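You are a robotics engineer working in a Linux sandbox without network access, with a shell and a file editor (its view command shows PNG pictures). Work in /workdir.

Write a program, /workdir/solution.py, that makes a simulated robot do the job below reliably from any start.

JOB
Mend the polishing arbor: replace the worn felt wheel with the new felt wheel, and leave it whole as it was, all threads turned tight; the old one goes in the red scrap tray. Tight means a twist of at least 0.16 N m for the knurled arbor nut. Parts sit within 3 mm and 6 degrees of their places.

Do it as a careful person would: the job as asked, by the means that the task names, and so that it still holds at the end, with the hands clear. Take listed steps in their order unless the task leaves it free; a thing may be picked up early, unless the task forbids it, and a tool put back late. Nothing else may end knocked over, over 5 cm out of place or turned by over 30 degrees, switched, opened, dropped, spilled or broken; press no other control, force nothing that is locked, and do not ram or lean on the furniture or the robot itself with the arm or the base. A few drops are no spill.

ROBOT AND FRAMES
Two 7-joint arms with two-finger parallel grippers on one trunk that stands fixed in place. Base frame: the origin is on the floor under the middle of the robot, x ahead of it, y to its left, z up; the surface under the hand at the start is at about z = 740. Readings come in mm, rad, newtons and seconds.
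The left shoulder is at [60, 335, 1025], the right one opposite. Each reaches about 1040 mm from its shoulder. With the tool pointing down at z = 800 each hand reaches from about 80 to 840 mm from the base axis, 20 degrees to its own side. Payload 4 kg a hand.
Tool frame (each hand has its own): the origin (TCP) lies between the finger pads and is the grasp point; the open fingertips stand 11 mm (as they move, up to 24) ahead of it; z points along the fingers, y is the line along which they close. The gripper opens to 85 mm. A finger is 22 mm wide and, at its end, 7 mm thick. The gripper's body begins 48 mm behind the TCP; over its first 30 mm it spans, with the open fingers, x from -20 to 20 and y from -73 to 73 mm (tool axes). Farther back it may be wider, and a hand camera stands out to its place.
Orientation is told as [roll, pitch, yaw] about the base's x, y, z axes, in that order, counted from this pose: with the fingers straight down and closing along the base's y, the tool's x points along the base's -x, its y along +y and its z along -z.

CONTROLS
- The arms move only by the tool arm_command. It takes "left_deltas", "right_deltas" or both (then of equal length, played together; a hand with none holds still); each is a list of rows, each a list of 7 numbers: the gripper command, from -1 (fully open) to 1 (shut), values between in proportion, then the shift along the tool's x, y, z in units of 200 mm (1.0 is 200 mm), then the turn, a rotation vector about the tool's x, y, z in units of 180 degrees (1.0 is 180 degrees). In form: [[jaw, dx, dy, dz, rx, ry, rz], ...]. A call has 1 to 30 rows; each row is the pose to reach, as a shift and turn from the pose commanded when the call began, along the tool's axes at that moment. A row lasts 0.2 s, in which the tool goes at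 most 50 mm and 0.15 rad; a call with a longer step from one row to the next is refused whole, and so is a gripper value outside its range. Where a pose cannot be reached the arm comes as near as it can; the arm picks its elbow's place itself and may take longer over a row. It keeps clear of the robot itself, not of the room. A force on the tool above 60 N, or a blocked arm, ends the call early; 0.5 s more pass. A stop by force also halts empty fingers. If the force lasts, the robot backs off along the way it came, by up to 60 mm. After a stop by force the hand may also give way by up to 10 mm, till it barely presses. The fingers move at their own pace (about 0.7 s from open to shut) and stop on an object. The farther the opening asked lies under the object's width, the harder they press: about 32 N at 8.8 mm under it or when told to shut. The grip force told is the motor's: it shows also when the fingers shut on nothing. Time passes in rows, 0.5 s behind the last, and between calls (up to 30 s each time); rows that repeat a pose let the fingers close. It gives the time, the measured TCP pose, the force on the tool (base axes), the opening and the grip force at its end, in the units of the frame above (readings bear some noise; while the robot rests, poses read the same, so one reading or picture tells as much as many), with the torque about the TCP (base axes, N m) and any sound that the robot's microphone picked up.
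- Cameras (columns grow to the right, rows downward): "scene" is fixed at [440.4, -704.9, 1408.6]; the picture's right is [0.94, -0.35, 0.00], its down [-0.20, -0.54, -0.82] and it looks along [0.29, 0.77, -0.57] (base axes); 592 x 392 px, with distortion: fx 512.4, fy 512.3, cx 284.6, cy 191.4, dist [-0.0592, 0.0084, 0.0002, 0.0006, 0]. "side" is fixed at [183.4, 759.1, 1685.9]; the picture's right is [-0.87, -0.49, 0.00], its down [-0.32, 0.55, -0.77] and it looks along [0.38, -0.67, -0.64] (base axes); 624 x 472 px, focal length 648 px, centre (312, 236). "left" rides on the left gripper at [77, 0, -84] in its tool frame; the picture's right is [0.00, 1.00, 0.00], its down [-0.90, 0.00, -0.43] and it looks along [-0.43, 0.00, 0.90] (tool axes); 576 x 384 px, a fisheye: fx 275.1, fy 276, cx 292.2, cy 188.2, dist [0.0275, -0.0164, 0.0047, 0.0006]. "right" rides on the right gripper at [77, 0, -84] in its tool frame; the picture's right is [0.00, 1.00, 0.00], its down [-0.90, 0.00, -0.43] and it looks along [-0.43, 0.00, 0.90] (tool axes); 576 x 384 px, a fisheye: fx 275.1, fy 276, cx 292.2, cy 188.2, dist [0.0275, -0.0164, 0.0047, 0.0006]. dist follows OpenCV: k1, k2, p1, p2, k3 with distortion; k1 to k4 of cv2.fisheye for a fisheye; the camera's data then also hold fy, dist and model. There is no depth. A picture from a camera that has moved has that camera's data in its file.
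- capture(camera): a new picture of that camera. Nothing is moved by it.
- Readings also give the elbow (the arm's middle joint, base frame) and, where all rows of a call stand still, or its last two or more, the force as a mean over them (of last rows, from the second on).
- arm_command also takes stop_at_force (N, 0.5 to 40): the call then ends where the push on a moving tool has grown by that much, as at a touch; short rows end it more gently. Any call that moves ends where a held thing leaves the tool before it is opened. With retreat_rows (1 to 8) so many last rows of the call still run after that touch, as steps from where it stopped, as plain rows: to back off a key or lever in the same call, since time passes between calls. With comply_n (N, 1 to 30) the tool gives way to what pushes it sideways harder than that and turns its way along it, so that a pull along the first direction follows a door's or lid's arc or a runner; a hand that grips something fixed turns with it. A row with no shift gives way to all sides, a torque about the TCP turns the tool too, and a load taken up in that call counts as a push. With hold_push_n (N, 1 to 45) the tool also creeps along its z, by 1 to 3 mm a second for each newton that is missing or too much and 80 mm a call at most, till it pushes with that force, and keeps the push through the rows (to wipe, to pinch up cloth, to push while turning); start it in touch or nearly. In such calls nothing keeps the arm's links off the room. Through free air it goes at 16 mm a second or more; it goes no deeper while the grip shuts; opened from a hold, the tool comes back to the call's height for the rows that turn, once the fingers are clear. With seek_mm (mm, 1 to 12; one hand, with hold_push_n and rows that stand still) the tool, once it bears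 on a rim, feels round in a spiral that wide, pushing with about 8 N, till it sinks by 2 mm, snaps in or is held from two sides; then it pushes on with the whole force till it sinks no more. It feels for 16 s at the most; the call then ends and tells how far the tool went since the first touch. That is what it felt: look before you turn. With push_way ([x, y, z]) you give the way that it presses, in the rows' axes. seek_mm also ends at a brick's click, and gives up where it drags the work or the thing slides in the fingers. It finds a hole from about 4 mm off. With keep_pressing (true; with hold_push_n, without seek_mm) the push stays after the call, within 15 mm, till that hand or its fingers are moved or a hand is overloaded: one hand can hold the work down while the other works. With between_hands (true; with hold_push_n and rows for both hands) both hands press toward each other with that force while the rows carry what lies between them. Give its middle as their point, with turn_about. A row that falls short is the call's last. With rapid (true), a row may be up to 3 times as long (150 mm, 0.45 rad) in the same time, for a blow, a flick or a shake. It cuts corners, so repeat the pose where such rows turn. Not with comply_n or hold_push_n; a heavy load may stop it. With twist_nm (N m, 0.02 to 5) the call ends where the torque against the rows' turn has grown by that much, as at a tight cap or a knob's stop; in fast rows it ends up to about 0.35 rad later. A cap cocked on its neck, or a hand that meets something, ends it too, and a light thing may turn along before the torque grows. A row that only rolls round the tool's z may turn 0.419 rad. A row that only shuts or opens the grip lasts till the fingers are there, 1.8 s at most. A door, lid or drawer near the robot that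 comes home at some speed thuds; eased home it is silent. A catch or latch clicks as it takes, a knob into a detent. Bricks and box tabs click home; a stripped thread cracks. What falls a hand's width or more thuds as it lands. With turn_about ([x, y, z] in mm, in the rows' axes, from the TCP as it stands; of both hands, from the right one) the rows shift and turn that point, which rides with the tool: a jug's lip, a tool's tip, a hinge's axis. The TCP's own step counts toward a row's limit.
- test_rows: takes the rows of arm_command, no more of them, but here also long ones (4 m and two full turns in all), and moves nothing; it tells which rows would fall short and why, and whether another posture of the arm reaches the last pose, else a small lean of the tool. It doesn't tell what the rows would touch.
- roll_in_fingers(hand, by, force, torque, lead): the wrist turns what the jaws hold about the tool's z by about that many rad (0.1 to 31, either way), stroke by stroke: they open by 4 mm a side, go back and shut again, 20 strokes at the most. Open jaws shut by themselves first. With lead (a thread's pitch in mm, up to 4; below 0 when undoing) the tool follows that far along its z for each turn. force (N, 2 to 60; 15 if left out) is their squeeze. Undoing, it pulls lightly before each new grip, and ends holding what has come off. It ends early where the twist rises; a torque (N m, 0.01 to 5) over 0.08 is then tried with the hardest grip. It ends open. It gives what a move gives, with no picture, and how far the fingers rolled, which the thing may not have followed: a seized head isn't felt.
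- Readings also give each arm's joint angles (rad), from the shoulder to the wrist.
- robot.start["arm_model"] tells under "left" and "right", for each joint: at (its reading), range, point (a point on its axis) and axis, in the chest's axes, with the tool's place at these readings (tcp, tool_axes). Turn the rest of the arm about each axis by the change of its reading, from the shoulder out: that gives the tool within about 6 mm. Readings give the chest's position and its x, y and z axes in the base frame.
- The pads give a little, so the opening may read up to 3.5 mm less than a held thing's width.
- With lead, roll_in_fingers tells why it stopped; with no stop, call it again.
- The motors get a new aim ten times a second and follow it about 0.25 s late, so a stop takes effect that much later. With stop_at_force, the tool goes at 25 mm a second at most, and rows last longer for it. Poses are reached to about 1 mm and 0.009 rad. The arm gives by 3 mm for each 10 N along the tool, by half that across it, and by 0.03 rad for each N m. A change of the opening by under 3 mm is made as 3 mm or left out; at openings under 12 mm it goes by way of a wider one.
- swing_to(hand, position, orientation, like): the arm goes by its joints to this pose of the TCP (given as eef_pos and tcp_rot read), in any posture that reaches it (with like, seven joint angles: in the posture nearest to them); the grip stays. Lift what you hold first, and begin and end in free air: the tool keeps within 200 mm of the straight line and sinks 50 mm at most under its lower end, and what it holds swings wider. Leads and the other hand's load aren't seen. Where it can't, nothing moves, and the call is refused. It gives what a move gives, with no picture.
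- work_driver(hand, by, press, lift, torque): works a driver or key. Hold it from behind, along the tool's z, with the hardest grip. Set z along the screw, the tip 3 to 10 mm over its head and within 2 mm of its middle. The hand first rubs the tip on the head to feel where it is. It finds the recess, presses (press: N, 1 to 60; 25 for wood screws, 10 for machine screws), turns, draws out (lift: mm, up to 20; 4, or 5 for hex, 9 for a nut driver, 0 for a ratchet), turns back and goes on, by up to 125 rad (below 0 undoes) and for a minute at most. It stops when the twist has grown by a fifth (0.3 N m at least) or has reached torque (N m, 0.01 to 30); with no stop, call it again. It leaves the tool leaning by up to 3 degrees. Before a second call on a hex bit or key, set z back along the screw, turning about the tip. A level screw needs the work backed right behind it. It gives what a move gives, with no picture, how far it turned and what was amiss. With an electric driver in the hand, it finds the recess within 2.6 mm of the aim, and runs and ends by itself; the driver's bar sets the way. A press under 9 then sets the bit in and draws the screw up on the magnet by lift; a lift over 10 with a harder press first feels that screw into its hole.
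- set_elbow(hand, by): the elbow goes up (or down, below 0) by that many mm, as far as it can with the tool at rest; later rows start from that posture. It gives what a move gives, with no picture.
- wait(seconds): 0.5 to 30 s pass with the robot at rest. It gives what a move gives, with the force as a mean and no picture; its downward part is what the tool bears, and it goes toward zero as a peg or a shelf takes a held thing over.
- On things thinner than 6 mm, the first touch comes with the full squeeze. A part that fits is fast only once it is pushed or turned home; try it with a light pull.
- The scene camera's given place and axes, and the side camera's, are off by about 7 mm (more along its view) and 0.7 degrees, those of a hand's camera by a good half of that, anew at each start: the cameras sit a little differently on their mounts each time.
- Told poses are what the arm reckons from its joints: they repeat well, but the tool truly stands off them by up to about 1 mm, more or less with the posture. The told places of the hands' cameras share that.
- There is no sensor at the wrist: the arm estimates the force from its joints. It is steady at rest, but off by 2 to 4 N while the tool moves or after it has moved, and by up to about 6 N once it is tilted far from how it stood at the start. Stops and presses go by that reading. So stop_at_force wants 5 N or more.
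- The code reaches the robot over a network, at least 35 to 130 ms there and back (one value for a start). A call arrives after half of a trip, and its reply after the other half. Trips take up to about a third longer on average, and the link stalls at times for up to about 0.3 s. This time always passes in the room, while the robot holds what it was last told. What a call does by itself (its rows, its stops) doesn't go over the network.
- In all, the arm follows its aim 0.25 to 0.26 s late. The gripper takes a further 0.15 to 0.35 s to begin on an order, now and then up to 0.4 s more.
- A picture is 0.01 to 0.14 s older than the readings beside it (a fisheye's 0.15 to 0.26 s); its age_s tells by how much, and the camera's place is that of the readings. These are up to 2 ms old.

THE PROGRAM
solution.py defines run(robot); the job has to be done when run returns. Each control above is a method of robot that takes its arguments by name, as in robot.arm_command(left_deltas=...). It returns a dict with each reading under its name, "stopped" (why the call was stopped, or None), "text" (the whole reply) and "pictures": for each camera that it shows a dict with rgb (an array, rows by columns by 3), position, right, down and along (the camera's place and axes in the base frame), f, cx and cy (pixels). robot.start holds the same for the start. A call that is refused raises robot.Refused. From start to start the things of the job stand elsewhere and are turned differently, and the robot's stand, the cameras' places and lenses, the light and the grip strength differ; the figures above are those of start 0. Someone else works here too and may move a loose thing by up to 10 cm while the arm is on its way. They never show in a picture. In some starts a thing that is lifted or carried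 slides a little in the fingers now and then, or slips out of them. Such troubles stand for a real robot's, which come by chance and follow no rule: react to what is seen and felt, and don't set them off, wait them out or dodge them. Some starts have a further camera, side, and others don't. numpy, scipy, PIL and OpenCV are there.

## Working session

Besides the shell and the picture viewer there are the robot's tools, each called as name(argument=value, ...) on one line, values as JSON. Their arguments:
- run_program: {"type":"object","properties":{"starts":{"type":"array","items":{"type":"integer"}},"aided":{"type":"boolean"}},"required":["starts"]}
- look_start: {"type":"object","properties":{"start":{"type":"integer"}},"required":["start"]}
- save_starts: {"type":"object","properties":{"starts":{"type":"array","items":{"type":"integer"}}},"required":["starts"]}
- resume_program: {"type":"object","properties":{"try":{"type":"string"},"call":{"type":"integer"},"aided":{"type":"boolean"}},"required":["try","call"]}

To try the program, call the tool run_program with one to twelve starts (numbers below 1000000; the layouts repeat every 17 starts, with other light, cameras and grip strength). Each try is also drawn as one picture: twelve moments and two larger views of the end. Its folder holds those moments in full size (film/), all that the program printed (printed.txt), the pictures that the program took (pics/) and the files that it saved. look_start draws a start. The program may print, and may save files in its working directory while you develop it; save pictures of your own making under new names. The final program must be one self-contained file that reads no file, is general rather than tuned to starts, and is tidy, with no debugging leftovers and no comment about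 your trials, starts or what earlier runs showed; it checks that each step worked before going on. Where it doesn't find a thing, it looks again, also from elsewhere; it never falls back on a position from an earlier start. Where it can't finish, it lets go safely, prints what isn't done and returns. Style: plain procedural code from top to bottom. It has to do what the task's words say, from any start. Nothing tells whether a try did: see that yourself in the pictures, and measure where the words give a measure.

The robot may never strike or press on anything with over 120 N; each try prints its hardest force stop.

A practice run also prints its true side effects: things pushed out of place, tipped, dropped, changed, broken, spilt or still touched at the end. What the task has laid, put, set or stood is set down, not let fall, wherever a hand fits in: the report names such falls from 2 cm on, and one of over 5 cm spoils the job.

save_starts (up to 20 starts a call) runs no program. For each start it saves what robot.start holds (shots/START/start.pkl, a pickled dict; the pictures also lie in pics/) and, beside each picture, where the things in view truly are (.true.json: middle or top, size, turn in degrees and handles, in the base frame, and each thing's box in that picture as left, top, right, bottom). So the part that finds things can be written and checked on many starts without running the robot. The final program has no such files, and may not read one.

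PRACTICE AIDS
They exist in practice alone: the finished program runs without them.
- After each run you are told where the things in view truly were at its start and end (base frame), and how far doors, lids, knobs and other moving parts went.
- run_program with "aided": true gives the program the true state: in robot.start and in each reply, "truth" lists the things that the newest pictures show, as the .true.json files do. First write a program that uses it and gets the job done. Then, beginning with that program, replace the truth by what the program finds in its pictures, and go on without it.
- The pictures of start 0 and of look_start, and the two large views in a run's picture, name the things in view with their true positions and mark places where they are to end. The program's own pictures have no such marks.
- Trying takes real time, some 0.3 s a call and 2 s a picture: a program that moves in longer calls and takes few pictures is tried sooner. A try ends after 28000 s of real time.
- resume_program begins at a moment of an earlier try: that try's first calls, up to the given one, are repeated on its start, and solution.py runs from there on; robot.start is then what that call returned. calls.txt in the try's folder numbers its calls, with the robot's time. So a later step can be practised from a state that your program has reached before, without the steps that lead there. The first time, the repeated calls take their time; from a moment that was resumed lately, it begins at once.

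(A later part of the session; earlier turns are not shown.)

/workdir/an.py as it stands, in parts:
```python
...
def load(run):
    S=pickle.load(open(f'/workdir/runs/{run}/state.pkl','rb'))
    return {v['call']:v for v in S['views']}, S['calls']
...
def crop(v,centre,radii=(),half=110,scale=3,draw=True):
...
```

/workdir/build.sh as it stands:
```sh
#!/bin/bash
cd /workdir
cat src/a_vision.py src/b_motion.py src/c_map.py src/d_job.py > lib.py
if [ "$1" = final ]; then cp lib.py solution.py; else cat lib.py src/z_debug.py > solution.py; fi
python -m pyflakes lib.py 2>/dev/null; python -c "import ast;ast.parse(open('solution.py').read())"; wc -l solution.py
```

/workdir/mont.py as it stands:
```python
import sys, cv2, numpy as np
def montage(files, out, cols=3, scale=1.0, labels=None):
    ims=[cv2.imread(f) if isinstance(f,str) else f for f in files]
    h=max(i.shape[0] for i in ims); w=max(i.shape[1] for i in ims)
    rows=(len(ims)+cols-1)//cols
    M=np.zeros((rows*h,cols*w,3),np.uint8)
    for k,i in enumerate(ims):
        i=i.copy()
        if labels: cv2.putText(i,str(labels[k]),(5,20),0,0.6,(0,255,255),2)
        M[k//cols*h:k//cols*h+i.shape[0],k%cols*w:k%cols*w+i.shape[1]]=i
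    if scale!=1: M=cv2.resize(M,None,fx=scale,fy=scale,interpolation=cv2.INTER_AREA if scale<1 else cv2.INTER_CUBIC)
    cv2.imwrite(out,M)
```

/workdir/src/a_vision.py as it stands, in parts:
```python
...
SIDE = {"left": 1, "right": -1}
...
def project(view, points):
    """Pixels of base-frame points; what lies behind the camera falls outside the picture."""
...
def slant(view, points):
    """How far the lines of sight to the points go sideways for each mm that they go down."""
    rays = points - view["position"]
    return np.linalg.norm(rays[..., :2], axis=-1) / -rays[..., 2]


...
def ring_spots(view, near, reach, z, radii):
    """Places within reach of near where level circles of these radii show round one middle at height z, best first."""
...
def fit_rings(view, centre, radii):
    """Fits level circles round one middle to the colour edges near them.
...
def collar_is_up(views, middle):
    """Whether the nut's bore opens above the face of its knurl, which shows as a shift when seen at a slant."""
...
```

```bash
cd /workdir && cat > l10.py <<'EOF'
from loc import *
for run in ('012_start12','012_start13','012_start0','012_start8','012_start7','012_start9','012_start10','012_start11','012_start14'):
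    V,_=load(run); out=''
    for k,v in V.items():
        for t in v['truth'] or []:
            if 'nut' in t['name'] and t['centre'][2]<760:
                c=np.array(t['centre'],float); p=project(v,c)
                if 20<p[0]<550 and 20<p[1]<230 and 0.3<slant(v,c)<0.9 and v['tcp'][2]>900:
                    out+=' %s:%s'%(t['tilt'],''.join('U' if collar_is_up([v],c+d) else '.' for d in ([0,0,0],[1.5,-1,2.5],[-1,1.5,-2])))
    print(run,out[:600])
EOF
python l10.py; sed -n 1,200p src/d_job.py | grep -n "LEANS \*"
```

```text
012_start12  0:... 0:... 0:... 0:... 0:... 0:... 0:... 0:... 0:... 0:... 0:... 0:... 0:... 0:... 0:... 0:... 0:... 0:... 0:... 180:UUU
012_start13  0:... 0:... 0:... 0:... 0:... 0:... 0:... 0:... 0:... 0:... 0:... 0:... 0:... 0:... 0:... 0:... 0:... 0:...
012_start0  0:... 0:... 0:... 0:... 0:... 0:... 0:... 0:... 0:... 0:... 0:... 0:... 0:... 0:... 0:... 0:... 0:... 0:... 0:... 0:...
012_start8  0:... 0:... 0:... 0:... 0:... 0:... 0:... 0:... 0:... 0:... 0:... 0:... 0:... 0:... 0:... 0:... 0:... 0:... 0:... 0:... 0:... 0:... 0:... 0:...
012_start7  0:... 0:... 0:... 0:... 0:... 0:... 0:... 0:... 0:... 0:... 0:... 0:... 0:... 0:... 0:... 0:...
012_start9  0:... 0:... 0:... 0:... 0:... 0:... 0:... 0:... 0:... 0:... 0:... 0:... 0:...
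012_start10  0:... 0:... 0:... 0:... 0:... 0:... 0:... 0:... 0:... 0:... 0:... 0:... 0:... 0:... 0:... 0:... 0:... 0:...
012_start11  0:... 0:... 0:... 0:... 0:... 0:... 0:... 0:... 0:... 0:... 0:... 0:... 0:... 0:... 0:... 0:... 0:... 0:... 0:...
012_start14  0:... 0:... 0:... 0:... 0:... 0:... 0:... 0:... 0:... 0:... 0:... 0:... 0:... 0:... 0:... 0:...
```

```bash
cd /workdir && ./build.sh && grep -c truth lib.py
```

```text
1351 solution.py
0
```

run_program(starts=[3,12,13,5,18,19,21,23,24,27,28,29], aided=true)

```text
start 3: the program ran to its end; ended at 1057 s after 394 calls; force stops 0; side effects: none; picture: runs/014_start3/film.png
truly, at the start (base frame, mm): sisal wheel middle [700.0, -100.0, 806.0], turned -90.0 degrees; new felt wheel middle [786.0, -7.0, 747.0], turned -69.0 degrees; cotton wheel middle [700.0, -100.0, 854.0], turned -90.0 degrees; arbor flange middle [700.0, -100.0, 865.0], turned -90.0 degrees; knurled arbor nut middle [700.0, -100.0, 879.0], turned -90.0 degrees; worn felt wheel middle [700.0, -100.0, 830.0], turned -90.0 degrees; red scrap tray top [740.0, 150.0, 744.0], turned -90.0 degrees
truly, at the end (base frame, mm): arbor flange middle [700.0, -100.0, 794.0], turned -90.0 degrees; sisal wheel middle [700.0, -100.0, 806.0], turned -90.0 degrees; arbor spacer middle [700.0, -100.0, 818.0], turned -90.0 degrees; new felt wheel middle [700.0, -100.0, 830.0], turned -69.0 degrees; arbor spacer middle [700.0, -100.0, 842.0], turned -90.0 degrees; cotton wheel middle [700.0, -100.0, 854.0], turned -90.0 degrees; arbor flange middle [700.0, -100.0, 865.0], turned -89.0 degrees; knurled arbor nut middle [700.0, -100.0, 879.0], turned -12.0 degrees; worn felt wheel middle [740.0, 149.0, 751.0], turned -90.0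 degrees; red scrap tray top [740.0, 150.0, 744.0], turned -90.0 degrees; steel test ball middle [599.0, 316.0, 752.0], turned -120.0 degrees; odds tin middle [599.0, 316.0, 749.0], turned -120.0 degrees
The arbor is mended and the worn wheel is in the scrap tray.

start 12: the program ran to its end; ended at 1028 s after 376 calls; force stops 0; side effects: none; picture: runs/014_start12/film.png
truly, at the start (base frame, mm): sisal wheel middle [650.0, -100.0, 806.0], turned -90.0 degrees; new felt wheel middle [699.0, -232.0, 747.0], turned 46.0 degrees; cotton wheel middle [650.0, -100.0, 854.0], turned -90.0 degrees; arbor flange middle [650.0, -100.0, 865.0], turned -90.0 degrees; knurled arbor nut middle [650.0, -100.0, 879.0], turned -90.0 degrees; worn felt wheel middle [650.0, -100.0, 830.0], turned -90.0 degrees; red scrap tray top [690.0, 150.0, 744.0], turned -90.0 degrees; steel test ball middle [535.0, 274.0, 752.0], turned -62.0 degrees; odds tin middle [535.0, 274.0, 749.0], turned -62.0 degrees; scrap tray middle [690.0, 150.0, 755.0], turned -90.0 degrees
truly, at the end (base frame, mm): arbor flange middle [650.0, -100.0, 794.0], turned -90.0 degrees; sisal wheel middle [650.0, -100.0, 806.0], turned -90.0 degrees; arbor spacer middle [650.0, -100.0, 818.0], turned -90.0 degrees; new felt wheel middle [650.0, -100.0, 830.0], turned 45.0 degrees; arbor spacer middle [650.0, -100.0, 842.0], turned -90.0 degrees; cotton wheel middle [650.0, -100.0, 854.0], turned -90.0 degrees; arbor flange middle [650.0, -100.0, 865.0], turned -90.0 degrees; knurled arbor nut middle [650.0, -100.0, 879.0], turned -14.0 degrees; worn felt wheel middle [690.0, 151.0, 751.0], turned -90.0 degrees; red scrap tray top [690.0, 150.0, 744.0], turned -90.0 degrees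; steel test ball middle [535.0, 274.0, 752.0], turned -62.0 degrees; odds tin middle [535.0, 274.0, 749.0], turned -62.0 degrees
The arbor is mended and the worn wheel is in the scrap tray.

start 13: the program ran to its end; ended at 978 s after 353 calls; force stops 0; side effects: none; picture: runs/014_start13/film.png
truly, at the start (base frame, mm): sisal wheel middle [650.0, 0.0, 806.0], turned -90.0 degrees; new felt wheel middle [511.0, -136.0, 747.0], turned -137.0 degrees; cotton wheel middle [650.0, 0.0, 854.0], turned -90.0 degrees; arbor flange middle [650.0, 0.0, 865.0], turned -90.0 degrees; knurled arbor nut middle [650.0, 0.0, 879.0], turned -90.0 degrees; worn felt wheel middle [650.0, 0.0, 830.0], turned -90.0 degrees; red scrap tray top [690.0, 250.0, 744.0], turned -90.0 degrees
truly, at the end (base frame, mm): arbor flange middle [650.0, 0.0, 794.0], turned -90.0 degrees; sisal wheel middle [650.0, 0.0, 806.0], turned -90.0 degrees; arbor spacer middle [650.0, 0.0, 818.0], turned -90.0 degrees; new felt wheel middle [650.0, 0.0, 830.0], turned -137.0 degrees; arbor spacer middle [650.0, 0.0, 842.0], turned -78.0 degrees; cotton wheel middle [650.0, 0.0, 854.0], turned -90.0 degrees; arbor flange middle [650.0, 0.0, 865.0], turned -96.0 degrees; knurled arbor nut middle [650.0, 0.0, 879.0], turned -12.0 degrees; worn felt wheel middle [687.0, 250.0, 751.0], turned -98.0 degrees; red scrap tray top [690.0, 250.0, 744.0], turned -90.0 degrees
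The arbor is mended and the worn wheel is in the scrap tray.

start 5: the program ran to its end; ended at 991 s after 356 calls; force stops 0; side effects: none; picture: runs/014_start5/film.png
truly, at the start (base frame, mm): sisal wheel middle [550.0, 0.0, 806.0], turned -90.0 degrees; new felt wheel middle [428.0, -193.0, 747.0], turned 44.0 degrees; cotton wheel middle [550.0, 0.0, 854.0], turned -90.0 degrees; arbor flange middle [550.0, 0.0, 865.0], turned -90.0 degrees; knurled arbor nut middle [550.0, 0.0, 879.0], turned -90.0 degrees; worn felt wheel middle [550.0, 0.0, 830.0], turned -90.0 degrees; red scrap tray top [590.0, 250.0, 744.0], turned -90.0 degrees; scrap tray middle [590.0, 250.0, 755.0], turned -90.0 degrees; steel test ball middle [634.0, 378.0, 752.0], turned -102.0 degrees; odds tin middle [634.0, 378.0, 749.0], turned -102.0 degrees
truly, at the end (base frame, mm): arbor flange middle [550.0, 0.0, 794.0], turned -90.0 degrees; sisal wheel middle [550.0, 0.0, 806.0], turned -90.0 degrees; arbor spacer middle [550.0, 0.0, 818.0], turned -90.0 degrees; new felt wheel middle [550.0, 0.0, 830.0], turned 45.0 degrees; arbor spacer middle [550.0, 0.0, 842.0], turned -90.0 degrees; cotton wheel middle [550.0, 0.0, 854.0], turned -90.0 degrees; arbor flange middle [550.0, 0.0, 865.0], turned -90.0 degrees; knurled arbor nut middle [550.0, 0.0, 879.0], turned -90.0 degrees; worn felt wheel middle [588.0, 250.0, 751.0], turned -90.0 degrees; red scrap tray top [590.0, 250.0, 744.0], turned -90.0 degrees; scrap tray middle [590.0, 250.0, 755.0], turned -90.0 degrees; steel test ball middle [634.0, 378.0, 752.0], turned -102.0 degrees; odds tin middle [634.0, 378.0, 749.0], turned -102.0 degrees
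The arbor is mended and the worn wheel is in the scrap tray.

start 18: the program ran to its end; ended at 991 s after 364 calls; force stops 0; side effects: none; picture: runs/014_start18/film.png
truly, at the start (base frame, mm): sisal wheel middle [600.0, -100.0, 806.0], turned -90.0 degrees; new felt wheel middle [459.0, -137.0, 747.0], turned 71.0 degrees; cotton wheel middle [600.0, -100.0, 854.0], turned -90.0 degrees; arbor flange middle [600.0, -100.0, 865.0], turned -90.0 degrees; knurled arbor nut middle [600.0, -100.0, 879.0], turned -90.0 degrees; worn felt wheel middle [600.0, -100.0, 830.0], turned -90.0 degrees; red scrap tray top [640.0, 150.0, 744.0], turned -90.0 degrees
truly, at the end (base frame, mm): arbor flange middle [600.0, -100.0, 794.0], turned -90.0 degrees; sisal wheel middle [600.0, -100.0, 806.0], turned -90.0 degrees; arbor spacer middle [600.0, -100.0, 818.0], turned -90.0 degrees; new felt wheel middle [600.0, -100.0, 830.0], turned 71.0 degrees; arbor spacer middle [600.0, -100.0, 842.0], turned -90.0 degrees; cotton wheel middle [600.0, -100.0, 854.0], turned -90.0 degrees; arbor flange middle [600.0, -100.0, 865.0], turned -90.0 degrees; knurled arbor nut middle [600.0, -100.0, 879.0], turned -3.0 degrees; worn felt wheel middle [637.0, 149.0, 751.0], turned -90.0 degrees; red scrap tray top [640.0, 150.0, 744.0], turned -90.0 degrees; steel test ball middle [492.0, 242.0, 752.0], turned -91.0 degrees; odds tin middle [492.0, 242.0, 749.0], turned -91.0 degrees
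The arbor is mended and the worn wheel is in the scrap tray.

start 19: the program ran to its end; ended at 1005 s after 372 calls; force stops 0; side effects: none; picture: runs/014_start19/film.png
truly, at the start (base frame, mm): sisal wheel middle [650.0, -100.0, 806.0], turned -90.0 degrees; new felt wheel middle [536.0, -154.0, 747.0], turned 120.0 degrees; cotton wheel middle [650.0, -100.0, 854.0], turned -90.0 degrees; arbor flange middle [650.0, -100.0, 865.0], turned -90.0 degrees; knurled arbor nut middle [650.0, -100.0, 879.0], turned -90.0 degrees; worn felt wheel middle [650.0, -100.0, 830.0], turned -90.0 degrees; red scrap tray top [690.0, 150.0, 744.0], turned -90.0 degrees; scrap tray middle [690.0, 150.0, 755.0], turned -90.0 degrees
truly, at the end (base frame, mm): arbor flange middle [650.0, -100.0, 794.0], turned -90.0 degrees; sisal wheel middle [650.0, -100.0, 806.0], turned -90.0 degrees; arbor spacer middle [650.0, -100.0, 818.0], turned -90.0 degrees; new felt wheel middle [650.0, -100.0, 830.0], turned 126.0 degrees; arbor spacer middle [650.0, -100.0, 842.0], turned -91.0 degrees; cotton wheel middle [650.0, -100.0, 854.0], turned -91.0 degrees; arbor flange middle [650.0, -100.0, 865.0], turned -91.0 degrees; knurled arbor nut middle [650.0, -100.0, 879.0], turned -13.0 degrees; worn felt wheel middle [689.0, 150.0, 751.0], turned -76.0 degrees; red scrap tray top [690.0, 150.0, 744.0], turned -90.0 degrees
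The arbor is mended and the worn wheel is in the scrap tray.

start 21: the program ran to its end; ended at 999 s after 364 calls; force stops 0; side effects: none; picture: runs/014_start21/film.png
truly, at the start (base frame, mm): sisal wheel middle [650.0, -150.0, 806.0], turned -90.0 degrees; new felt wheel middle [659.0, -331.0, 747.0], turned 150.0 degrees; cotton wheel middle [650.0, -150.0, 854.0], turned -90.0 degrees; arbor flange middle [650.0, -150.0, 865.0], turned -90.0 degrees; knurled arbor nut middle [650.0, -150.0, 879.0], turned -90.0 degrees; worn felt wheel middle [650.0, -150.0, 830.0], turned -90.0 degrees; red scrap tray top [690.0, 100.0, 744.0], turned -90.0 degrees; steel test ball middle [532.0, 160.0, 752.0], turned -71.0 degrees; odds tin middle [532.0, 160.0, 749.0], turned -71.0 degrees; scrap tray middle [690.0, 100.0, 755.0], turned -90.0 degrees
truly, at the end (base frame, mm): arbor flange middle [650.0, -150.0, 794.0], turned -90.0 degrees; sisal wheel middle [650.0, -150.0, 806.0], turned -90.0 degrees; arbor spacer middle [650.0, -150.0, 818.0], turned -90.0 degrees; new felt wheel middle [650.0, -150.0, 830.0], turned 150.0 degrees; arbor spacer middle [650.0, -150.0, 842.0], turned -90.0 degrees; cotton wheel middle [650.0, -150.0, 854.0], turned -90.0 degrees; arbor flange middle [650.0, -150.0, 865.0], turned -92.0 degrees; knurled arbor nut middle [650.0, -150.0, 879.0], turned -2.0 degrees; worn felt wheel middle [690.0, 100.0, 751.0], turned -90.0 degrees; red scrap tray top [690.0, 100.0, 744.0], turned -90.0 degrees; steel test ball middle [532.0, 160.0, 752.0], turned -71.0 degrees; odds tin middle [532.0, 160.0, 749.0], turned -71.0 degrees
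The arbor is mended and the worn wheel is in the scrap tray.

start 23: the program ran to its end; ended at 1016 s after 362 calls; force stops 0; side effects: none; picture: runs/014_start23/film.png
truly, at the start (base frame, mm): sisal wheel middle [650.0, -150.0, 806.0], turned -90.0 degrees; new felt wheel middle [616.0, -353.0, 747.0], turned 32.0 degrees; cotton wheel middle [650.0, -150.0, 854.0], turned -90.0 degrees; arbor flange middle [650.0, -150.0, 865.0], turned -90.0 degrees; knurled arbor nut middle [650.0, -150.0, 879.0], turned -90.0 degrees; worn felt wheel middle [650.0, -150.0, 830.0], turned -90.0 degrees; red scrap tray top [690.0, 100.0, 744.0], turned -90.0 degrees
truly, at the end (base frame, mm): arbor flange middle [650.0, -150.0, 794.0], turned -90.0 degrees; sisal wheel middle [650.0, -150.0, 806.0], turned -90.0 degrees; arbor spacer middle [650.0, -150.0, 818.0], turned -90.0 degrees; new felt wheel middle [650.0, -150.0, 830.0], turned 31.0 degrees; arbor spacer middle [650.0, -150.0, 842.0], turned -76.0 degrees; cotton wheel middle [650.0, -150.0, 854.0], turned -90.0 degrees; arbor flange middle [650.0, -150.0, 865.0], turned -90.0 degrees; knurled arbor nut middle [650.0, -150.0, 879.0], turned -14.0 degrees; worn felt wheel middle [689.0, 100.0, 751.0], turned -90.0 degrees; red scrap tray top [690.0, 100.0, 744.0], turned -90.0 degrees; steel test ball middle [574.0, 235.0, 752.0], turned -63.0 degrees; odds tin middle [574.0, 235.0, 749.0], turned -63.0 degrees
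The arbor is mended and the worn wheel is in the scrap tray.

start 24: the program ran to its end; ended at 994 s after 362 calls; force stops 0; side effects: none; picture: runs/014_start24/film.png
truly, at the start (base frame, mm): sisal wheel middle [700.0, -100.0, 806.0], turned -90.0 degrees; new felt wheel middle [600.0, -270.0, 747.0], turned 0.0 degrees; cotton wheel middle [700.0, -100.0, 854.0], turned -90.0 degrees; arbor flange middle [700.0, -100.0, 865.0], turned -90.0 degrees; knurled arbor nut middle [700.0, -100.0, 879.0], turned -90.0 degrees; worn felt wheel middle [700.0, -100.0, 830.0], turned -90.0 degrees; red scrap tray top [740.0, 150.0, 744.0], turned -90.0 degrees
truly, at the end (base frame, mm): arbor flange middle [700.0, -100.0, 794.0], turned -90.0 degrees; sisal wheel middle [700.0, -100.0, 806.0], turned -90.0 degrees; arbor spacer middle [700.0, -100.0, 818.0], turned -90.0 degrees; new felt wheel middle [700.0, -100.0, 830.0], turned 0.0 degrees; arbor spacer middle [700.0, -100.0, 842.0], turned -91.0 degrees; cotton wheel middle [700.0, -100.0, 854.0], turned -91.0 degrees; arbor flange middle [700.0, -100.0, 865.0], turned -90.0 degrees; knurled arbor nut middle [700.0, -100.0, 879.0], turned -2.0 degrees; worn felt wheel middle [738.0, 149.0, 751.0], turned -90.0 degrees; red scrap tray top [740.0, 150.0, 744.0], turned -90.0 degrees
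The arbor is mended and the worn wheel is in the scrap tray.

start 27: the program ran to its end; ended at 118 s after 102 calls; force stops 0; side effects: none; picture: runs/014_start27/film.png
truly, at the start (base frame, mm): sisal wheel middle [700.0, -100.0, 806.0], turned -90.0 degrees; new felt wheel middle [642.0, -220.0, 747.0], turned -133.0 degrees; cotton wheel middle [700.0, -100.0, 854.0], turned -90.0 degrees; arbor flange middle [700.0, -100.0, 865.0], turned -90.0 degrees; knurled arbor nut middle [700.0, -100.0, 879.0], turned -90.0 degrees; worn felt wheel middle [700.0, -100.0, 830.0], turned -90.0 degrees; red scrap tray top [740.0, 150.0, 744.0], turned -90.0 degrees; steel test ball middle [580.0, 291.0, 752.0], turned -63.0 degrees; odds tin middle [580.0, 291.0, 749.0], turned -63.0 degrees
truly, at the end (base frame, mm): sisal wheel middle [700.0, -100.0, 806.0], turned -90.0 degrees; new felt wheel middle [642.0, -220.0, 747.0], turned -133.0 degrees; cotton wheel middle [700.0, -100.0, 854.0], turned -90.0 degrees; arbor flange middle [700.0, -100.0, 865.0], turned -90.0 degrees; knurled arbor nut middle [700.0, -100.0, 879.0], turned -90.0 degrees; worn felt wheel middle [700.0, -100.0, 830.0], turned -90.0 degrees; red scrap tray top [740.0, 150.0, 744.0], turned -90.0 degrees; steel test ball middle [580.0, 291.0, 752.0], turned -63.0 degrees; odds tin middle [580.0, 291.0, 749.0], turned -63.0 degrees
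Stopped: the arbor is nowhere to be seen. Not done: take the worn wheel off; put the worn wheel in the tray; fit the new wheel; fit the spacer; fit the cotton wheel; fit the flange; fit the nut; tighten the nut.

start 28: the program ran to its end; ended at 1003 s after 362 calls; force stops 0; side effects: none; picture: runs/014_start28/film.png
truly, at the start (base frame, mm): sisal wheel middle [700.0, -150.0, 806.0], turned -90.0 degrees; new felt wheel middle [697.0, -273.0, 747.0], turned -60.0 degrees; cotton wheel middle [700.0, -150.0, 854.0], turned -90.0 degrees; arbor flange middle [700.0, -150.0, 865.0], turned -90.0 degrees; knurled arbor nut middle [700.0, -150.0, 879.0], turned -90.0 degrees; worn felt wheel middle [700.0, -150.0, 830.0], turned -90.0 degrees; red scrap tray top [740.0, 100.0, 744.0], turned -90.0 degrees
truly, at the end (base frame, mm): arbor flange middle [700.0, -150.0, 794.0], turned -90.0 degrees; sisal wheel middle [700.0, -150.0, 806.0], turned -90.0 degrees; arbor spacer middle [700.0, -150.0, 818.0], turned -90.0 degrees; new felt wheel middle [700.0, -150.0, 830.0], turned -60.0 degrees; arbor spacer middle [700.0, -150.0, 842.0], turned -91.0 degrees; cotton wheel middle [700.0, -150.0, 854.0], turned -90.0 degrees; arbor flange middle [700.0, -150.0, 865.0], turned -90.0 degrees; knurled arbor nut middle [700.0, -150.0, 879.0], turned -13.0 degrees; worn felt wheel middle [737.0, 98.0, 751.0], turned -90.0 degrees; red scrap tray top [740.0, 100.0, 744.0], turned -90.0 degrees
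The arbor is mended and the worn wheel is in the scrap tray.

start 29: the program ran to its end; ended at 960 s after 343 calls; force stops 0; side effects: none; picture: runs/014_start29/film.png
truly, at the start (base frame, mm): sisal wheel middle [650.0, -100.0, 806.0], turned -90.0 degrees; new felt wheel middle [699.0, -232.0, 747.0], turned 46.0 degrees; cotton wheel middle [650.0, -100.0, 854.0], turned -90.0 degrees; arbor flange middle [650.0, -100.0, 865.0], turned -90.0 degrees; knurled arbor nut middle [650.0, -100.0, 879.0], turned -90.0 degrees; worn felt wheel middle [650.0, -100.0, 830.0], turned -90.0 degrees; red scrap tray top [690.0, 150.0, 744.0], turned -90.0 degrees; steel test ball middle [535.0, 274.0, 752.0], turned -62.0 degrees; odds tin middle [535.0, 274.0, 749.0], turned -62.0 degrees
truly, at the end (base frame, mm): arbor flange middle [650.0, -100.0, 794.0], turned -90.0 degrees; sisal wheel middle [650.0, -100.0, 806.0], turned -90.0 degrees; arbor spacer middle [650.0, -100.0, 818.0], turned -90.0 degrees; new felt wheel middle [650.0, -100.0, 830.0], turned 46.0 degrees; arbor spacer middle [650.0, -100.0, 842.0], turned -90.0 degrees; cotton wheel middle [650.0, -100.0, 854.0], turned -90.0 degrees; arbor flange middle [650.0, -100.0, 865.0], turned -90.0 degrees; knurled arbor nut middle [650.0, -100.0, 879.0], turned -3.0 degrees; worn felt wheel middle [690.0, 149.0, 751.0], turned -89.0 degrees; red scrap tray top [690.0, 150.0, 744.0], turned -90.0 degrees; steel test ball middle [535.0, 274.0, 752.0], turned -62.0 degrees; odds tin middle [535.0, 274.0, 749.0], turned -62.0 degrees
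The arbor is mended and the worn wheel is in the scrap tray.
```

```bash
cd /workdir; python summ.py 014 | cut -c1-700; cat runs/014_start27/trace.txt | grep -v "arm_" | cut -c1-170 | head -70
```

```text
014_start3 |rem:nut rrrrrrr |rem:flange !#91 7 (right hand): the held thing left the tool; the commanded! take_off=F h-0.03 |rem:cotton |rem:spacer |rem:worn |scr:left p p |fit:new p grip(right,[0.0, -0.35, -0.0]) h0.17 |fit:spacer p h0.07 |fit:cotton p h0.37 |fit:flange p h-0.13 |fit:nut p h9.07 rrrrrr !#350 TORQUE fingers rolled: 5.672! h0.07 |tig: real 1186 s 
     twist n=26 [0.24, 0.24, 0.36, 0.39] The arbor is mended and the worn wheel is in the scrap tray.
014_start5 ?find:find_scrap_tray ?find:find_scrap_tray |rem:nut rrrrrr |rem:flange |rem:cotton |rem:spacer |rem:worn |scr:left p p |fit:new p h0.07 |fit:spacer p h0.07 |fit:cotton p h0.07 |fit:flange p h-0.33 |fit:nut p grip=F p h8.97 rrrrrrr !#332 TORQUE fingers rolled: 0.035! h-0.23 |tig: real 1073 s 
     twist n=7 [0.18, 0.24, 0.33, 0.33] The arbor is mended and the worn wheel is in the scrap tray.
014_start12 |rem:nut rrrrrrr |rem:flange !#92 4 (right hand): the held thing left the tool; the commanded! park=F |rem:cotton |rem:spacer |rem:worn |scr:left p p |fit:new p !#201 4 (right hand): the held thing left the tool; the commanded! <#201 thud> over_spindle=F p h-0.43 |fit:spacer p h-0.63 |fit:cotton p h-0.53 |fit:flange p h-0.73 |fit:nut p h8.27 rrrrrrr !#356 TORQUE fingers rolled: 0.017! h-0.73 |tig: real 1140 s 
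     twist n=3 [0.11, 0.51, 0.41] The arbor is mended and the worn wheel is in the scrap tray.
014_start13 ?spot:find_arbor ?spot:find_arbor ?spot:find_arbor ?find:find_scrap_tray ?find:find_scrap_tray |rem:nut rrrrrrr |rem:flange |rem:cotton |rem:spacer |rem:worn |scr:left p p |fit:new p h-0.23 |fit:spacer p h-0.33 |fit:cotton p h-0.33 |fit:flange p h-0.53 |fit:nut p h8.77 rrrrrr !#330 TORQUE fingers rolled: 5.62 s! h0.07 |tig: real 1120 s 
     twist n=5 [0.0, 0.23, 0.32, 0.33] The arbor is mended and the worn wheel is in the scrap tray.
014_start18 ?spot:find_part |rem:nut rrrrrrr |rem:flange |rem:cotton |rem:spacer |rem:worn |scr:left p p |fit:new p h0.07 |fit:spacer p h0.07 |fit:cotton p h0.17 |fit:flange p h-0.13 |fit:nut p h9.07 rrrrrr !#332 TORQUE fingers rolled: 5.707! h-0.03 |tig: real 1097 s 
     twist n=14 [0.23, 0.27, 0.43, 0.51] The arbor is mended and the worn wheel is in the scrap tray.
014_start19 |rem:nut rrrrrrr |rem:flange |rem:cotton |rem:spacer |rem:worn !#136 4 (right hand): the held thing left the tool; the commanded! park=F |scr:left p p !#181 4 (left hand): the held thing left the tool; the commanded! p |fit:new p load=([0.51, 0.02, 0.0],26.37) h-0.03 |fit:spacer p h-0.23 |fit:cotton p h-0.13 |fit:flange p h-0.33 |fit:nut p h8.77 rrrrrrr !#348 TORQUE fingers rolled: 0.017! h-0.33 |tig: real 1155 s 
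     twist n=7 [0.25, 0.26, 0.32, 0.32] The arbor is mended and the worn wheel is in the scrap tray.
014_start21 |rem:nut rrrrrrr |rem:flange |rem:cotton |rem:spacer |rem:worn |scr:left p p |fit:new p h0.47 |fit:spacer p h0.47 |fit:cotton p h0.37 |fit:flange p !#261 4 (right hand): the held thing left the tool; the commanded! p h0.27 |fit:nut p h9.27 rrrrrr !#334 TORQUE fingers rolled: 5.707! h0.17 |tig: real 1090 s 
     twist n=10 [0.26, 0.22, 0.33, 0.38] The arbor is mended and the worn wheel is in the scrap tray.
014_start23 |rem:nut rrrrrrr |rem:flange |rem:cotton |rem:spacer |rem:worn |scr:left p p |fit:new p ?spot:pick_up p grip(right,[0.0, 0.0, -0.75]) h-0.33 |fit:spacer p h-0.43 |fit:cotton p h-0.33 |fit:flange p h-0.43 |fit:nut p h8.37 rrrrrrr !#335 TORQUE fingers rolled: 0.035! h-0.63 |tig: real 1136 s 
     twist n=6 [0.39, 0.24, 0.35, 0.43] The arbor is mended and the worn wheel is in the scrap tray.
014_start24 |rem:nut rrrrrrr |rem:flange |rem:cotton |rem:spacer |rem:worn |scr:left p p |fit:new p h0.07 |fit:spacer p h0.27 |fit:cotton p h0.27 |fit:flange p h-0.23 |fit:nut p h8.77 rrrrrrr !#335 TORQUE fingers rolled: 0.017! h0.07 |tig: real 1069 s 
     twist n=10 [0.21, 0.31, 0.34, 0.34] The arbor is mended and the worn wheel is in the scrap tray.
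014_start27 ?spot:find_arbor ?spot:find_arbor ?spot:find_arbor ?spot:find_arbor ?spot:find_arbor ?spot:find_arbor ?spot:find_arbor ?spot:find_arbor ?spot:find_arborreal 133 s {
     twist n=0 [] worn wheel off; put the worn wheel in the tray; fit the new wheel; fit the spacer; fit the cotton wheel; fit the flange; fit the nut; tighten the nut.
014_start28 |rem:nut rrrrrrr |rem:flange |rem:cotton |rem:spacer |rem:worn |scr:left p p |fit:new p grip(right,[0.0, 0.0, -0.6]) h-0.13 |fit:spacer p load=([-0.26, -0.06, 0.0],14.46) h-0.23 |fit:cotton p h-0.13 |fit:flange p h-0.23 |fit:nut p !#286 4 (right hand): the held thing left the tool; the commanded! p ?spot:pick_up p h8.87 rrrrrrr !#341 TORQUE fingers rolled: 0.017! h-0.03 |tig: real 1140 s 
     twist n=4 [-0.02, 0.16, 0.39, 0.34] The arbor is mended and the worn wheel is in the scrap tray.
014_start29 |rem:nut rrrrrrr |rem:flange |rem:cotton |rem:spacer |rem:worn |scr:left p p |fit:new p h0.17 |fit:spacer p h0.17 |fit:cotton p h0.27 |fit:flange p h-0.13 |fit:nut p h9.17 rrrrrr !#311 TORQUE fingers rolled: 5.707! h-0.03 |tig: real 1074 s 
     twist n=14 [0.24, 0.23, 0.37, 0.46] The arbor is mended and the worn wheel is in the scrap tray.
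unfold(left)
#4 capture left sisal wheel [700.0, -100.0, 806.0] t0 | new felt wheel [642.0, -220.0, 747.0] t0 | cotton wheel [700.0, -100.0, 854.0] t0 | arbor flange [700.0, -100.0, 8
#6 capture left scrap tray [740.0, 150.0, 755.0] t0
unfold(right)
#9 capture right 
#11 capture right 
find_arbor()
  yellow_spots()
  -> [[686.0, -102.0, 857.0], [1052.0, 414.0, 857.0], [946.0, 302.0, 857.0], [1098.0, 552.0, 857.0]]
  #13 capture right 
  spot_part(nut, [686.0, -102.0, 857.0], 50, 888.00) -> [692.49, -101.54, 888.0]
  calibrate(right, nut, [692.49, -101.54, 888.0], 912.00)
    #16 capture right 
    spot_part(nut, [692.49, -101.54, 888.0], 30, 888.00) -> [670.11, -106.72, 888.0]
    #18 capture right 
    spot_part(nut, [692.49, -101.54, 888.0], 30, 888.00) -> None
    #20 capture right 
    spot_part(nut, [692.49, -101.54, 888.0], 30, 888.00) -> None
    #22 capture right 
    spot_part(nut, [692.49, -101.54, 888.0], 30, 888.00) -> None
    #24 capture right 
    spot_part(nut, [692.49, -101.54, 888.0], 30, 888.00) -> None
    #26 capture right 
    spot_part(nut, [692.49, -101.54, 888.0], 30, 888.00) -> None
    #28 capture right 
    spot_part(nut, [692.49, -101.54, 888.0], 30, 888.00) -> None
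    #30 capture right 
    spot_part(nut, [692.49, -101.54, 888.0], 30, 888.00) -> [704.04, -101.39, 888.0]
    #32 capture right 
    spot_part(nut, [692.49, -101.54, 888.0], 30, 888.00) -> None
    #34 capture right 
    spot_part(nut, [692.49, -101.54, 888.0], 30, 888.00) -> None
  #37 capture right 
  spot_part(nut, [686.0, -102.0, 857.0], 50, 888.00) -> [693.99, -103.03, 888.0]
  calibrate(right, nut, [693.99, -103.03, 888.0], 912.00)
    #40 capture right 
    spot_part(nut, [693.99, -103.03, 888.0], 30, 888.00) -> [669.83, -104.81, 888.0]
    #42 capture right 
    spot_part(nut, [693.99, -103.03, 888.0], 30, 888.00) -> None
    #44 capture right 
    spot_part(nut, [693.99, -103.03, 888.0], 30, 888.00) -> None
    #46 capture right 
    spot_part(nut, [693.99, -103.03, 888.0], 30, 888.00) -> None
    #48 capture right 
    spot_part(nut, [693.99, -103.03, 888.0], 30, 888.00) -> None
    #50 capture right 
    spot_part(nut, [693.99, -103.03, 888.0], 30, 888.00) -> None
    #52 capture right 
    spot_part(nut, [693.99, -103.03, 888.0], 30, 888.00) -> None
    #54 capture right 
    spot_part(nut, [693.99, -103.03, 888.0], 30, 888.00) -> [703.77, -101.54, 888.0]
    #56 capture right 
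    spot_part(nut, [693.99, -103.03, 888.0], 30, 888.00) -> None
    #58 capture right 
    spot_part(nut, [693.99, -103.03, 888.0], 30, 888.00) -> None
  #61 capture right 
  spot_part(nut, [686.0, -102.0, 857.0], 50, 888.00) -> [690.83, -98.68, 888.0]
  calibrate(right, nut, [690.83, -98.68, 888.0], 912.00)
    #64 capture right 
    spot_part(nut, [690.83, -98.68, 888.0], 30, 888.00) -> None
    #66 capture right 
    spot_part(nut, [690.83, -98.68, 888.0], 30, 888.00) -> None
    #68 capture right 
    spot_part(nut, [690.83, -98.68, 888.0], 30, 888.00) -> None
    #70 capture right 
    spot_part(nut, [690.83, -98.68, 888.0], 30, 888.00) -> None
    #72 capture right 
    spot_part(nut, [690.83, -98.68, 888.0], 30, 888.00) -> None
    #74 capture right 
    spot_part(nut, [690.83, -98.68, 888.0], 30, 888.00) -> None
```

```bash
cd /workdir && cat > l11.py <<'EOF'
from an import *
V,_=load('014_start27'); ims=[]
for k in (13,16,18,20,22,24,26,28,30,32,34,37):
    v=V[k]; c=np.array([700,-100,888.]); ims.append(crop(v,c,(16.6,5.25),half=100,scale=2))
    sp=ring_spots(v,c,30,888,(16.8,5.25))
    print(k,(v['tcp']).round(),[(s[:2].round(1).tolist(),)+tuple(np.round(x,2).tolist() for x in fit_rings(v,s,(16.6,5.25))[1:]) for s in sp[:3]])
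montage(ims,'v/m.png',cols=4)
EOF
python l11.py
```

```text
13 [ 664. -110. 1061.] [([692.7, -101.3], [16.32, 4.76], [0.9, 0.6]), ([681.7, -101.8], [17.26, 10.02], [0.54, 0.33]), ([686.2, -109.3], [16.86, 6.75], [0.42, 0.28])]
16 [ 663. -132.  961.] [([690.2, -102.8], [15.54, 4.61], [1.0, 0.74]), ([680.2, -105.8], [16.2, 6.35], [0.6, 0.15]), ([670.7, -106.3], [17.51, 5.7], [0.4, 0.81])]
18 [678. -81. 932.] [([689.7, -99.3], [15.15, 4.54], [1.0, 0.94]), ([670.7, -94.8], [16.78, 5.66], [0.4, 0.64]), ([679.7, -96.8], [15.45, 5.62], [0.56, 0.26])]
20 [ 692. -102.  912.] [([689.7, -100.3], [14.89, 4.62], [1.0, 0.94]), ([670.2, -99.8], [17.6, 5.31], [0.39, 0.43]), ([679.7, -101.8], [16.29, 5.56], [0.44, 0.32])]
22 [ 692. -121.  927.] [([695.2, -94.8], [15.31, 4.6], [0.99, 0.72]), ([687.2, -89.8], [17.14, 7.57], [0.46, 0.22]), ([681.7, -81.3], [15.92, 5.29], [0.46, 0.65])]
24 [ 693. -102.  912.] [([699.2, -90.3], [14.96, 4.64], [1.0, 0.93]), ([697.2, -81.3], [15.99, 5.38], [0.38, 0.46]), ([699.2, -70.8], [16.04, 5.11], [0.42, 0.64])]
26 [ 652. -112.  917.] [([702.2, -95.8], [15.02, 4.57], [0.79, 0.86]), ([702.2, -85.8], [17.65, 5.56], [0.36, 0.36]), ([687.7, -124.8], [18.28, 5.7], [0.12, 0.32])]
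28 [ 693. -101.  912.] [([709.2, -100.3], [14.95, 4.73], [0.79, 1.0]), ([722.7, -101.8], [17.25, 7.36], [0.57, 0.49])]
30 [ 652. -122.  961.] [([703.7, -101.8], [16.91, 4.41], [0.67, 0.88]), ([713.2, -107.8], [16.79, 6.37], [0.46, 0.4])]
32 [ 663. -141.  922.] [([696.7, -95.8], [15.14, 4.67], [0.96, 0.82]), ([688.7, -91.3], [17.1, 6.11], [0.46, 0.29])]
34 [ 692. -101.  912.] [([689.7, -100.8], [14.96, 4.63], [1.0, 0.92]), ([670.2, -99.8], [17.08, 5.64], [0.4, 0.61]), ([679.7, -99.3], [16.43, 5.59], [0.47, 0.28])]
37 [ 681. -164. 1060.] [([694.2, -102.8], [16.33, 4.87], [0.92, 0.67]), ([685.2, -108.8], [17.32, 9.47], [0.58, 0.42]), ([675.2, -112.3], [15.34, 5.49], [0.5, 0.72])]
```

View /workdir/v/m.png

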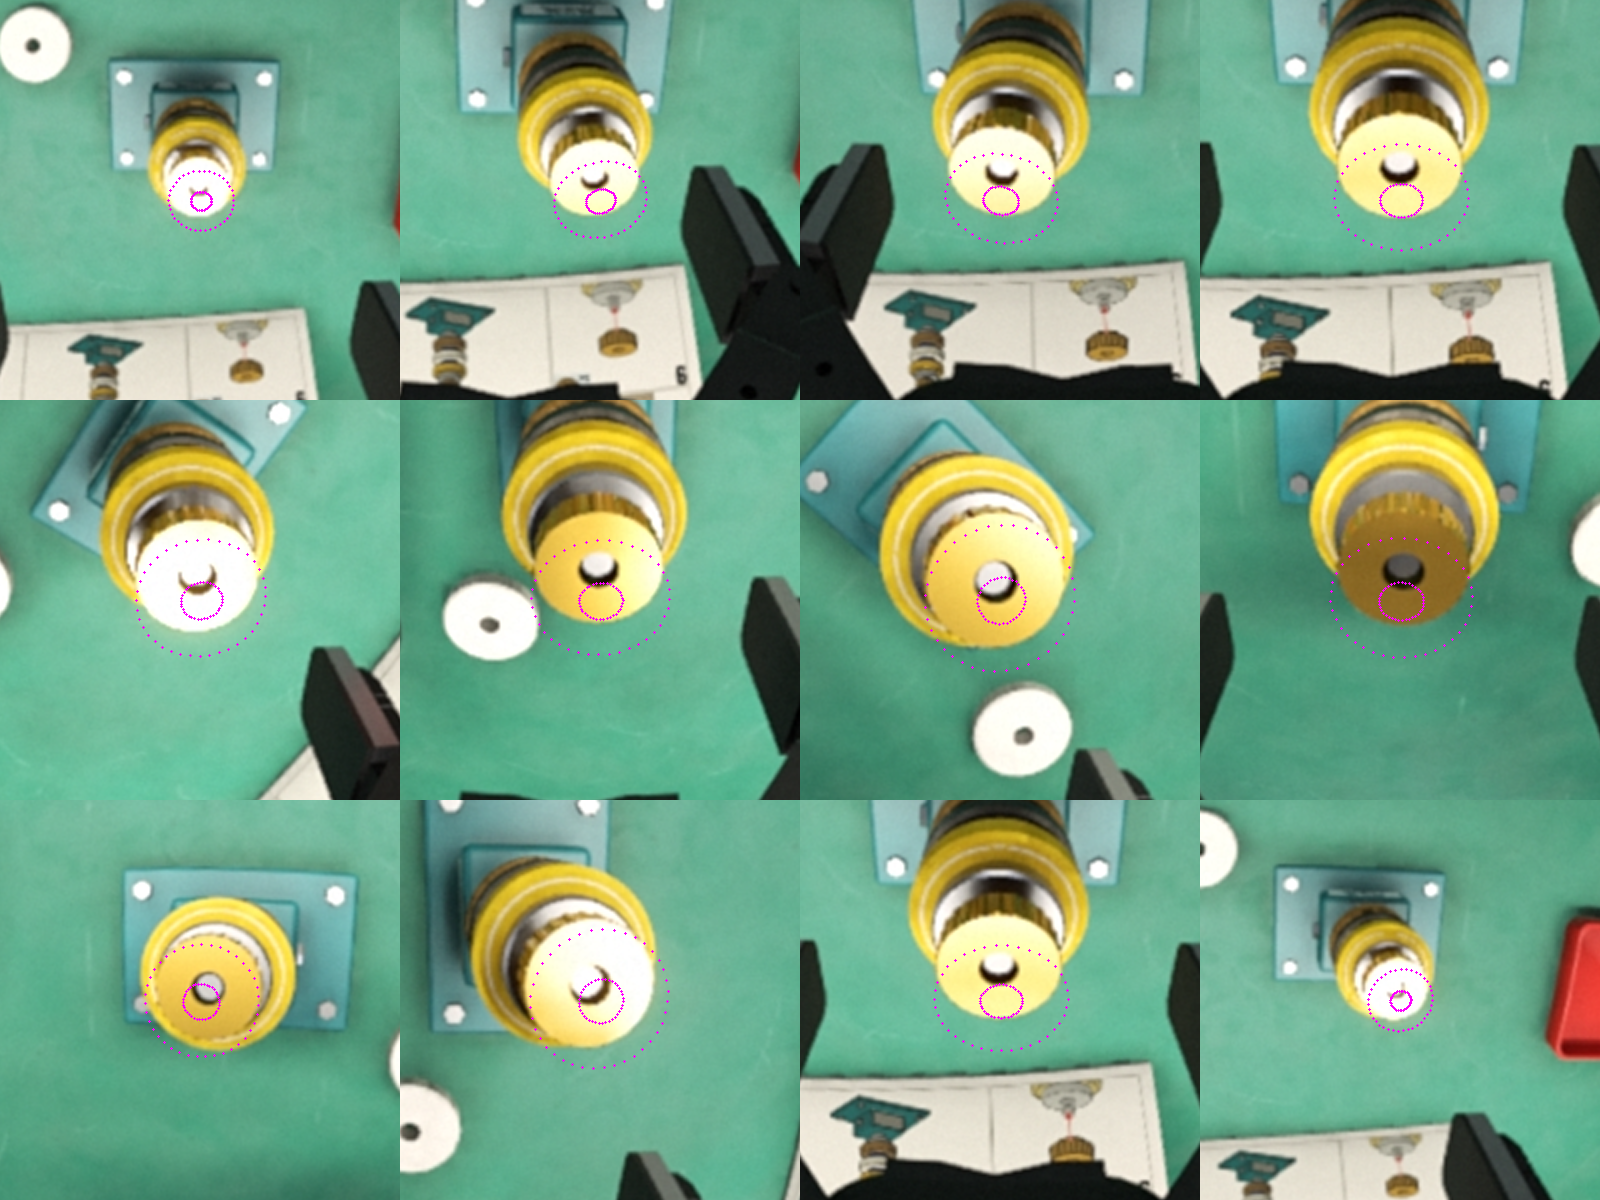

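```bash
cd /workdir && cat > l12.py <<'EOF'
from an import *
import json
np.set_printoptions(precision=3,suppress=True)
for run in sorted(glob.glob('runs/014_*')+glob.glob('runs/012_*')):
    S=pickle.load(open(run+'/state.pkl','rb'))
    out=run[5:]
    fs=sorted(glob.glob(run+'/pics/*right.json'))
    j=json.load(open(fs[1])); v=[v for v in S['views'] if v['hand']=='right'][0]
    out+=' f%.0f told-mine %s'%(v['f'],(np.array(j['position'])-v['told']).round(1) if 'position' in j else j.keys())
    if S['snaps']:
        job=pickle.loads(list(S['snaps'].values())[-1][1])
        for h in SIDE: out+=' %s %s %s'%(h[0],job['mount'][h][:3].round(1),np.degrees(job['mount'][h][3:]).round(2))
    print(out)
print(fs[:3]); print(j)
EOF
python l12.py
```

```text
012_start0 f275 told-mine [ 0.8 -0.4  0.5] l [-5.7 -0.7  8.4] [-0.05 -0.09  0.12] r [-0.5  4.5  7.2] [-0.46  0.59  0.26]
012_start10 f275 told-mine [ 0.5 -0.6  0.8] l [ 1.6  2.6 -4.1] [-0.2   0.11 -0.17] r [-4.   1.7  1.7] [-0.23 -0.17  0.21]
012_start11 f275 told-mine [-0.1  0.9  1.2] l [-2.   3.6 -0.1] [-0.15  0.2   0.14] r [-2.1 -2.   3. ] [ 0.02  0.17 -0.3 ]
012_start12 f275 told-mine [-0.2 -0.8  1. ] l [-0.1  1.8 -1.9] [-0.02 -0.03 -0.15] r [ 1.6  0.8 -3.3] [-0.08  0.15  0.21]
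012_start13 f275 told-mine [ 0.7 -1.2  1.1] l [4.2 1.2 7.9] [-0.31  0.27  0.05] r [-1.4  2.5 -1.9] [-0.04  0.52  0.03]
012_start14 f275 told-mine [-1.   0.3  0.6] l [-0.8 -1.1 -3.3] [-0.03 -0.09 -0.15] r [-0.7 -0.2 -1.8] [-0.2   0.08 -0.01]
012_start15 f275 told-mine [0.9 0.5 0.9] l [-0.3 -0.3 -5.7] [ 0.06 -0.02 -0.42] r [ 1.9  1.  -1.2] [0.03 0.15 0.4 ]
012_start16 f275 told-mine [-0.8 -1.3  0.7] l [ 0.6 -2.2  8.2] [-0.03 -0.02  0.07] r [-0.4 -3.9 -3.8] [-0.19  0.18 -0.04]
012_start3 f275 told-mine [ 1.6 -0.7  1.5] l [ 1.3  0.5 -1.3] [ 0.05 -0.08  0.2 ] r [2.1 1.7 1.9] [-0.2   0.27 -0.23]
012_start7 f275 told-mine [ 0.6 -1.1  0.8] l [0.3 3.3 8.4] [-0.08  0.08 -0.09] r [ 1.6 -0.5  2.3] [ 0.16 -0.06 -0.08]
012_start8 f275 told-mine [-0.3 -1.   0.9] l [0.8 1.6 2.9] [-0.23  0.25  0.01] r [-4.4 -1.2  0.9] [ 0.65  0.08 -0.1 ]
012_start9 f275 told-mine [0.  0.6 0.6] l [ 0.1  0.6 -9. ] [-0.    0.17  0.24] r [-1.2  2.  -4.3] [ 0.19 -0.04 -0.04]
014_start12 f275 told-mine [-0.2 -0.8  1. ] l [-0.2  2.7 -1.9] [ 0.16  0.   -0.1 ] r [ 1.8  0.9 -3.4] [-0.06  0.07  0.29]
014_start13 f275 told-mine [ 0.7 -1.5  1.2] l [4.1 2.7 6.6] [-0.08  0.29  0.07] r [-0.5  2.7 -1.8] [0.01 0.14 0.04]
014_start18 f275 told-mine [ 0.9 -0.1  0.9] l [ 1.  -2.3  4.8] [ 0.07  0.16 -0.12] r [0.7 0.9 3.6] [-0.13  0.06  0.05]
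014_start19 f275 told-mine [ 1.2 -0.9  1. ] l [1.3 1.2 3.5] [-0.02  0.13  0.08] r [-2.3 -0.9  2.9] [-0.11  0.05  0.11]
014_start21 f275 told-mine [-0.6 -1.5  1. ] l [ 0.3  1.1 -8.5] [ 0.11 -0.04 -0.1 ] r [0.9 1.1 7. ] [0.   0.46 0.37]
014_start23 f275 told-mine [-0.4 -0.9  0.9] l [-1.9 -2.7 -8.3] [-0.04 -0.02 -0.12] r [-2.7  2.  -1.1] [-0.11  0.11 -0.05]
014_start24 f275 told-mine [-0.3  1.4  1.2] l [ 4.6 -3.4 -0.1] [-0.03  0.36 -0.02] r [-0.9  3.5 -1.9] [ 0.06 -0.12  0.52]
014_start27 f275 told-mine [-0.5 -0.9  0.7]
014_start28 f275 told-mine [-0.2 -1.2  1. ] l [-5.1 -2.3  1.2] [-0.04  0.    0.09] r [ 0.4 -0.1 -1.7] [-0.53  0.2   0.57]
014_start29 f275 told-mine [-0.9  0.1  0.7] l [-0.9  0.1 -8.2] [-0.04 -0.08  0.14] r [-3.9  1.8  3.1] [-0.43  0.18 -0.36]
014_start3 f275 told-mine [ 1.5 -0.8  1.1] l [ 1.   0.1 -1.7] [-0.02 -0.01  0.29] r [2.3 1.5 2.2] [-0.31  0.2  -0.25]
014_start5 f275 told-mine [ 1.2 -0.4  0.9] l [3.5 0.1 0.4] [-0.02  0.05  0.1 ] r [0.3 0.9 8.7] [-0.13 -0.13 -0.12]
['runs/014_start5/pics/000_right.json', 'runs/014_start5/pics/013_right.json', 'runs/014_start5/pics/015_right.json']
{'position': [324.0, -260.1, 1144.9], 'right': [-0.0006, 1.0, 0.0006], 'down': [0.9026, 0.0003, 0.4306], 'along': [0.4306, 0.0008, -0.9026], 'f': 275.1, 'cx': 292.2, 'cy': 188.2, 'fy': 276.0, 'dist': [0.0275, -0.0164, 0.0047, 0.0006], 'model': 'fisheye', 'age_s': 0.254}
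```

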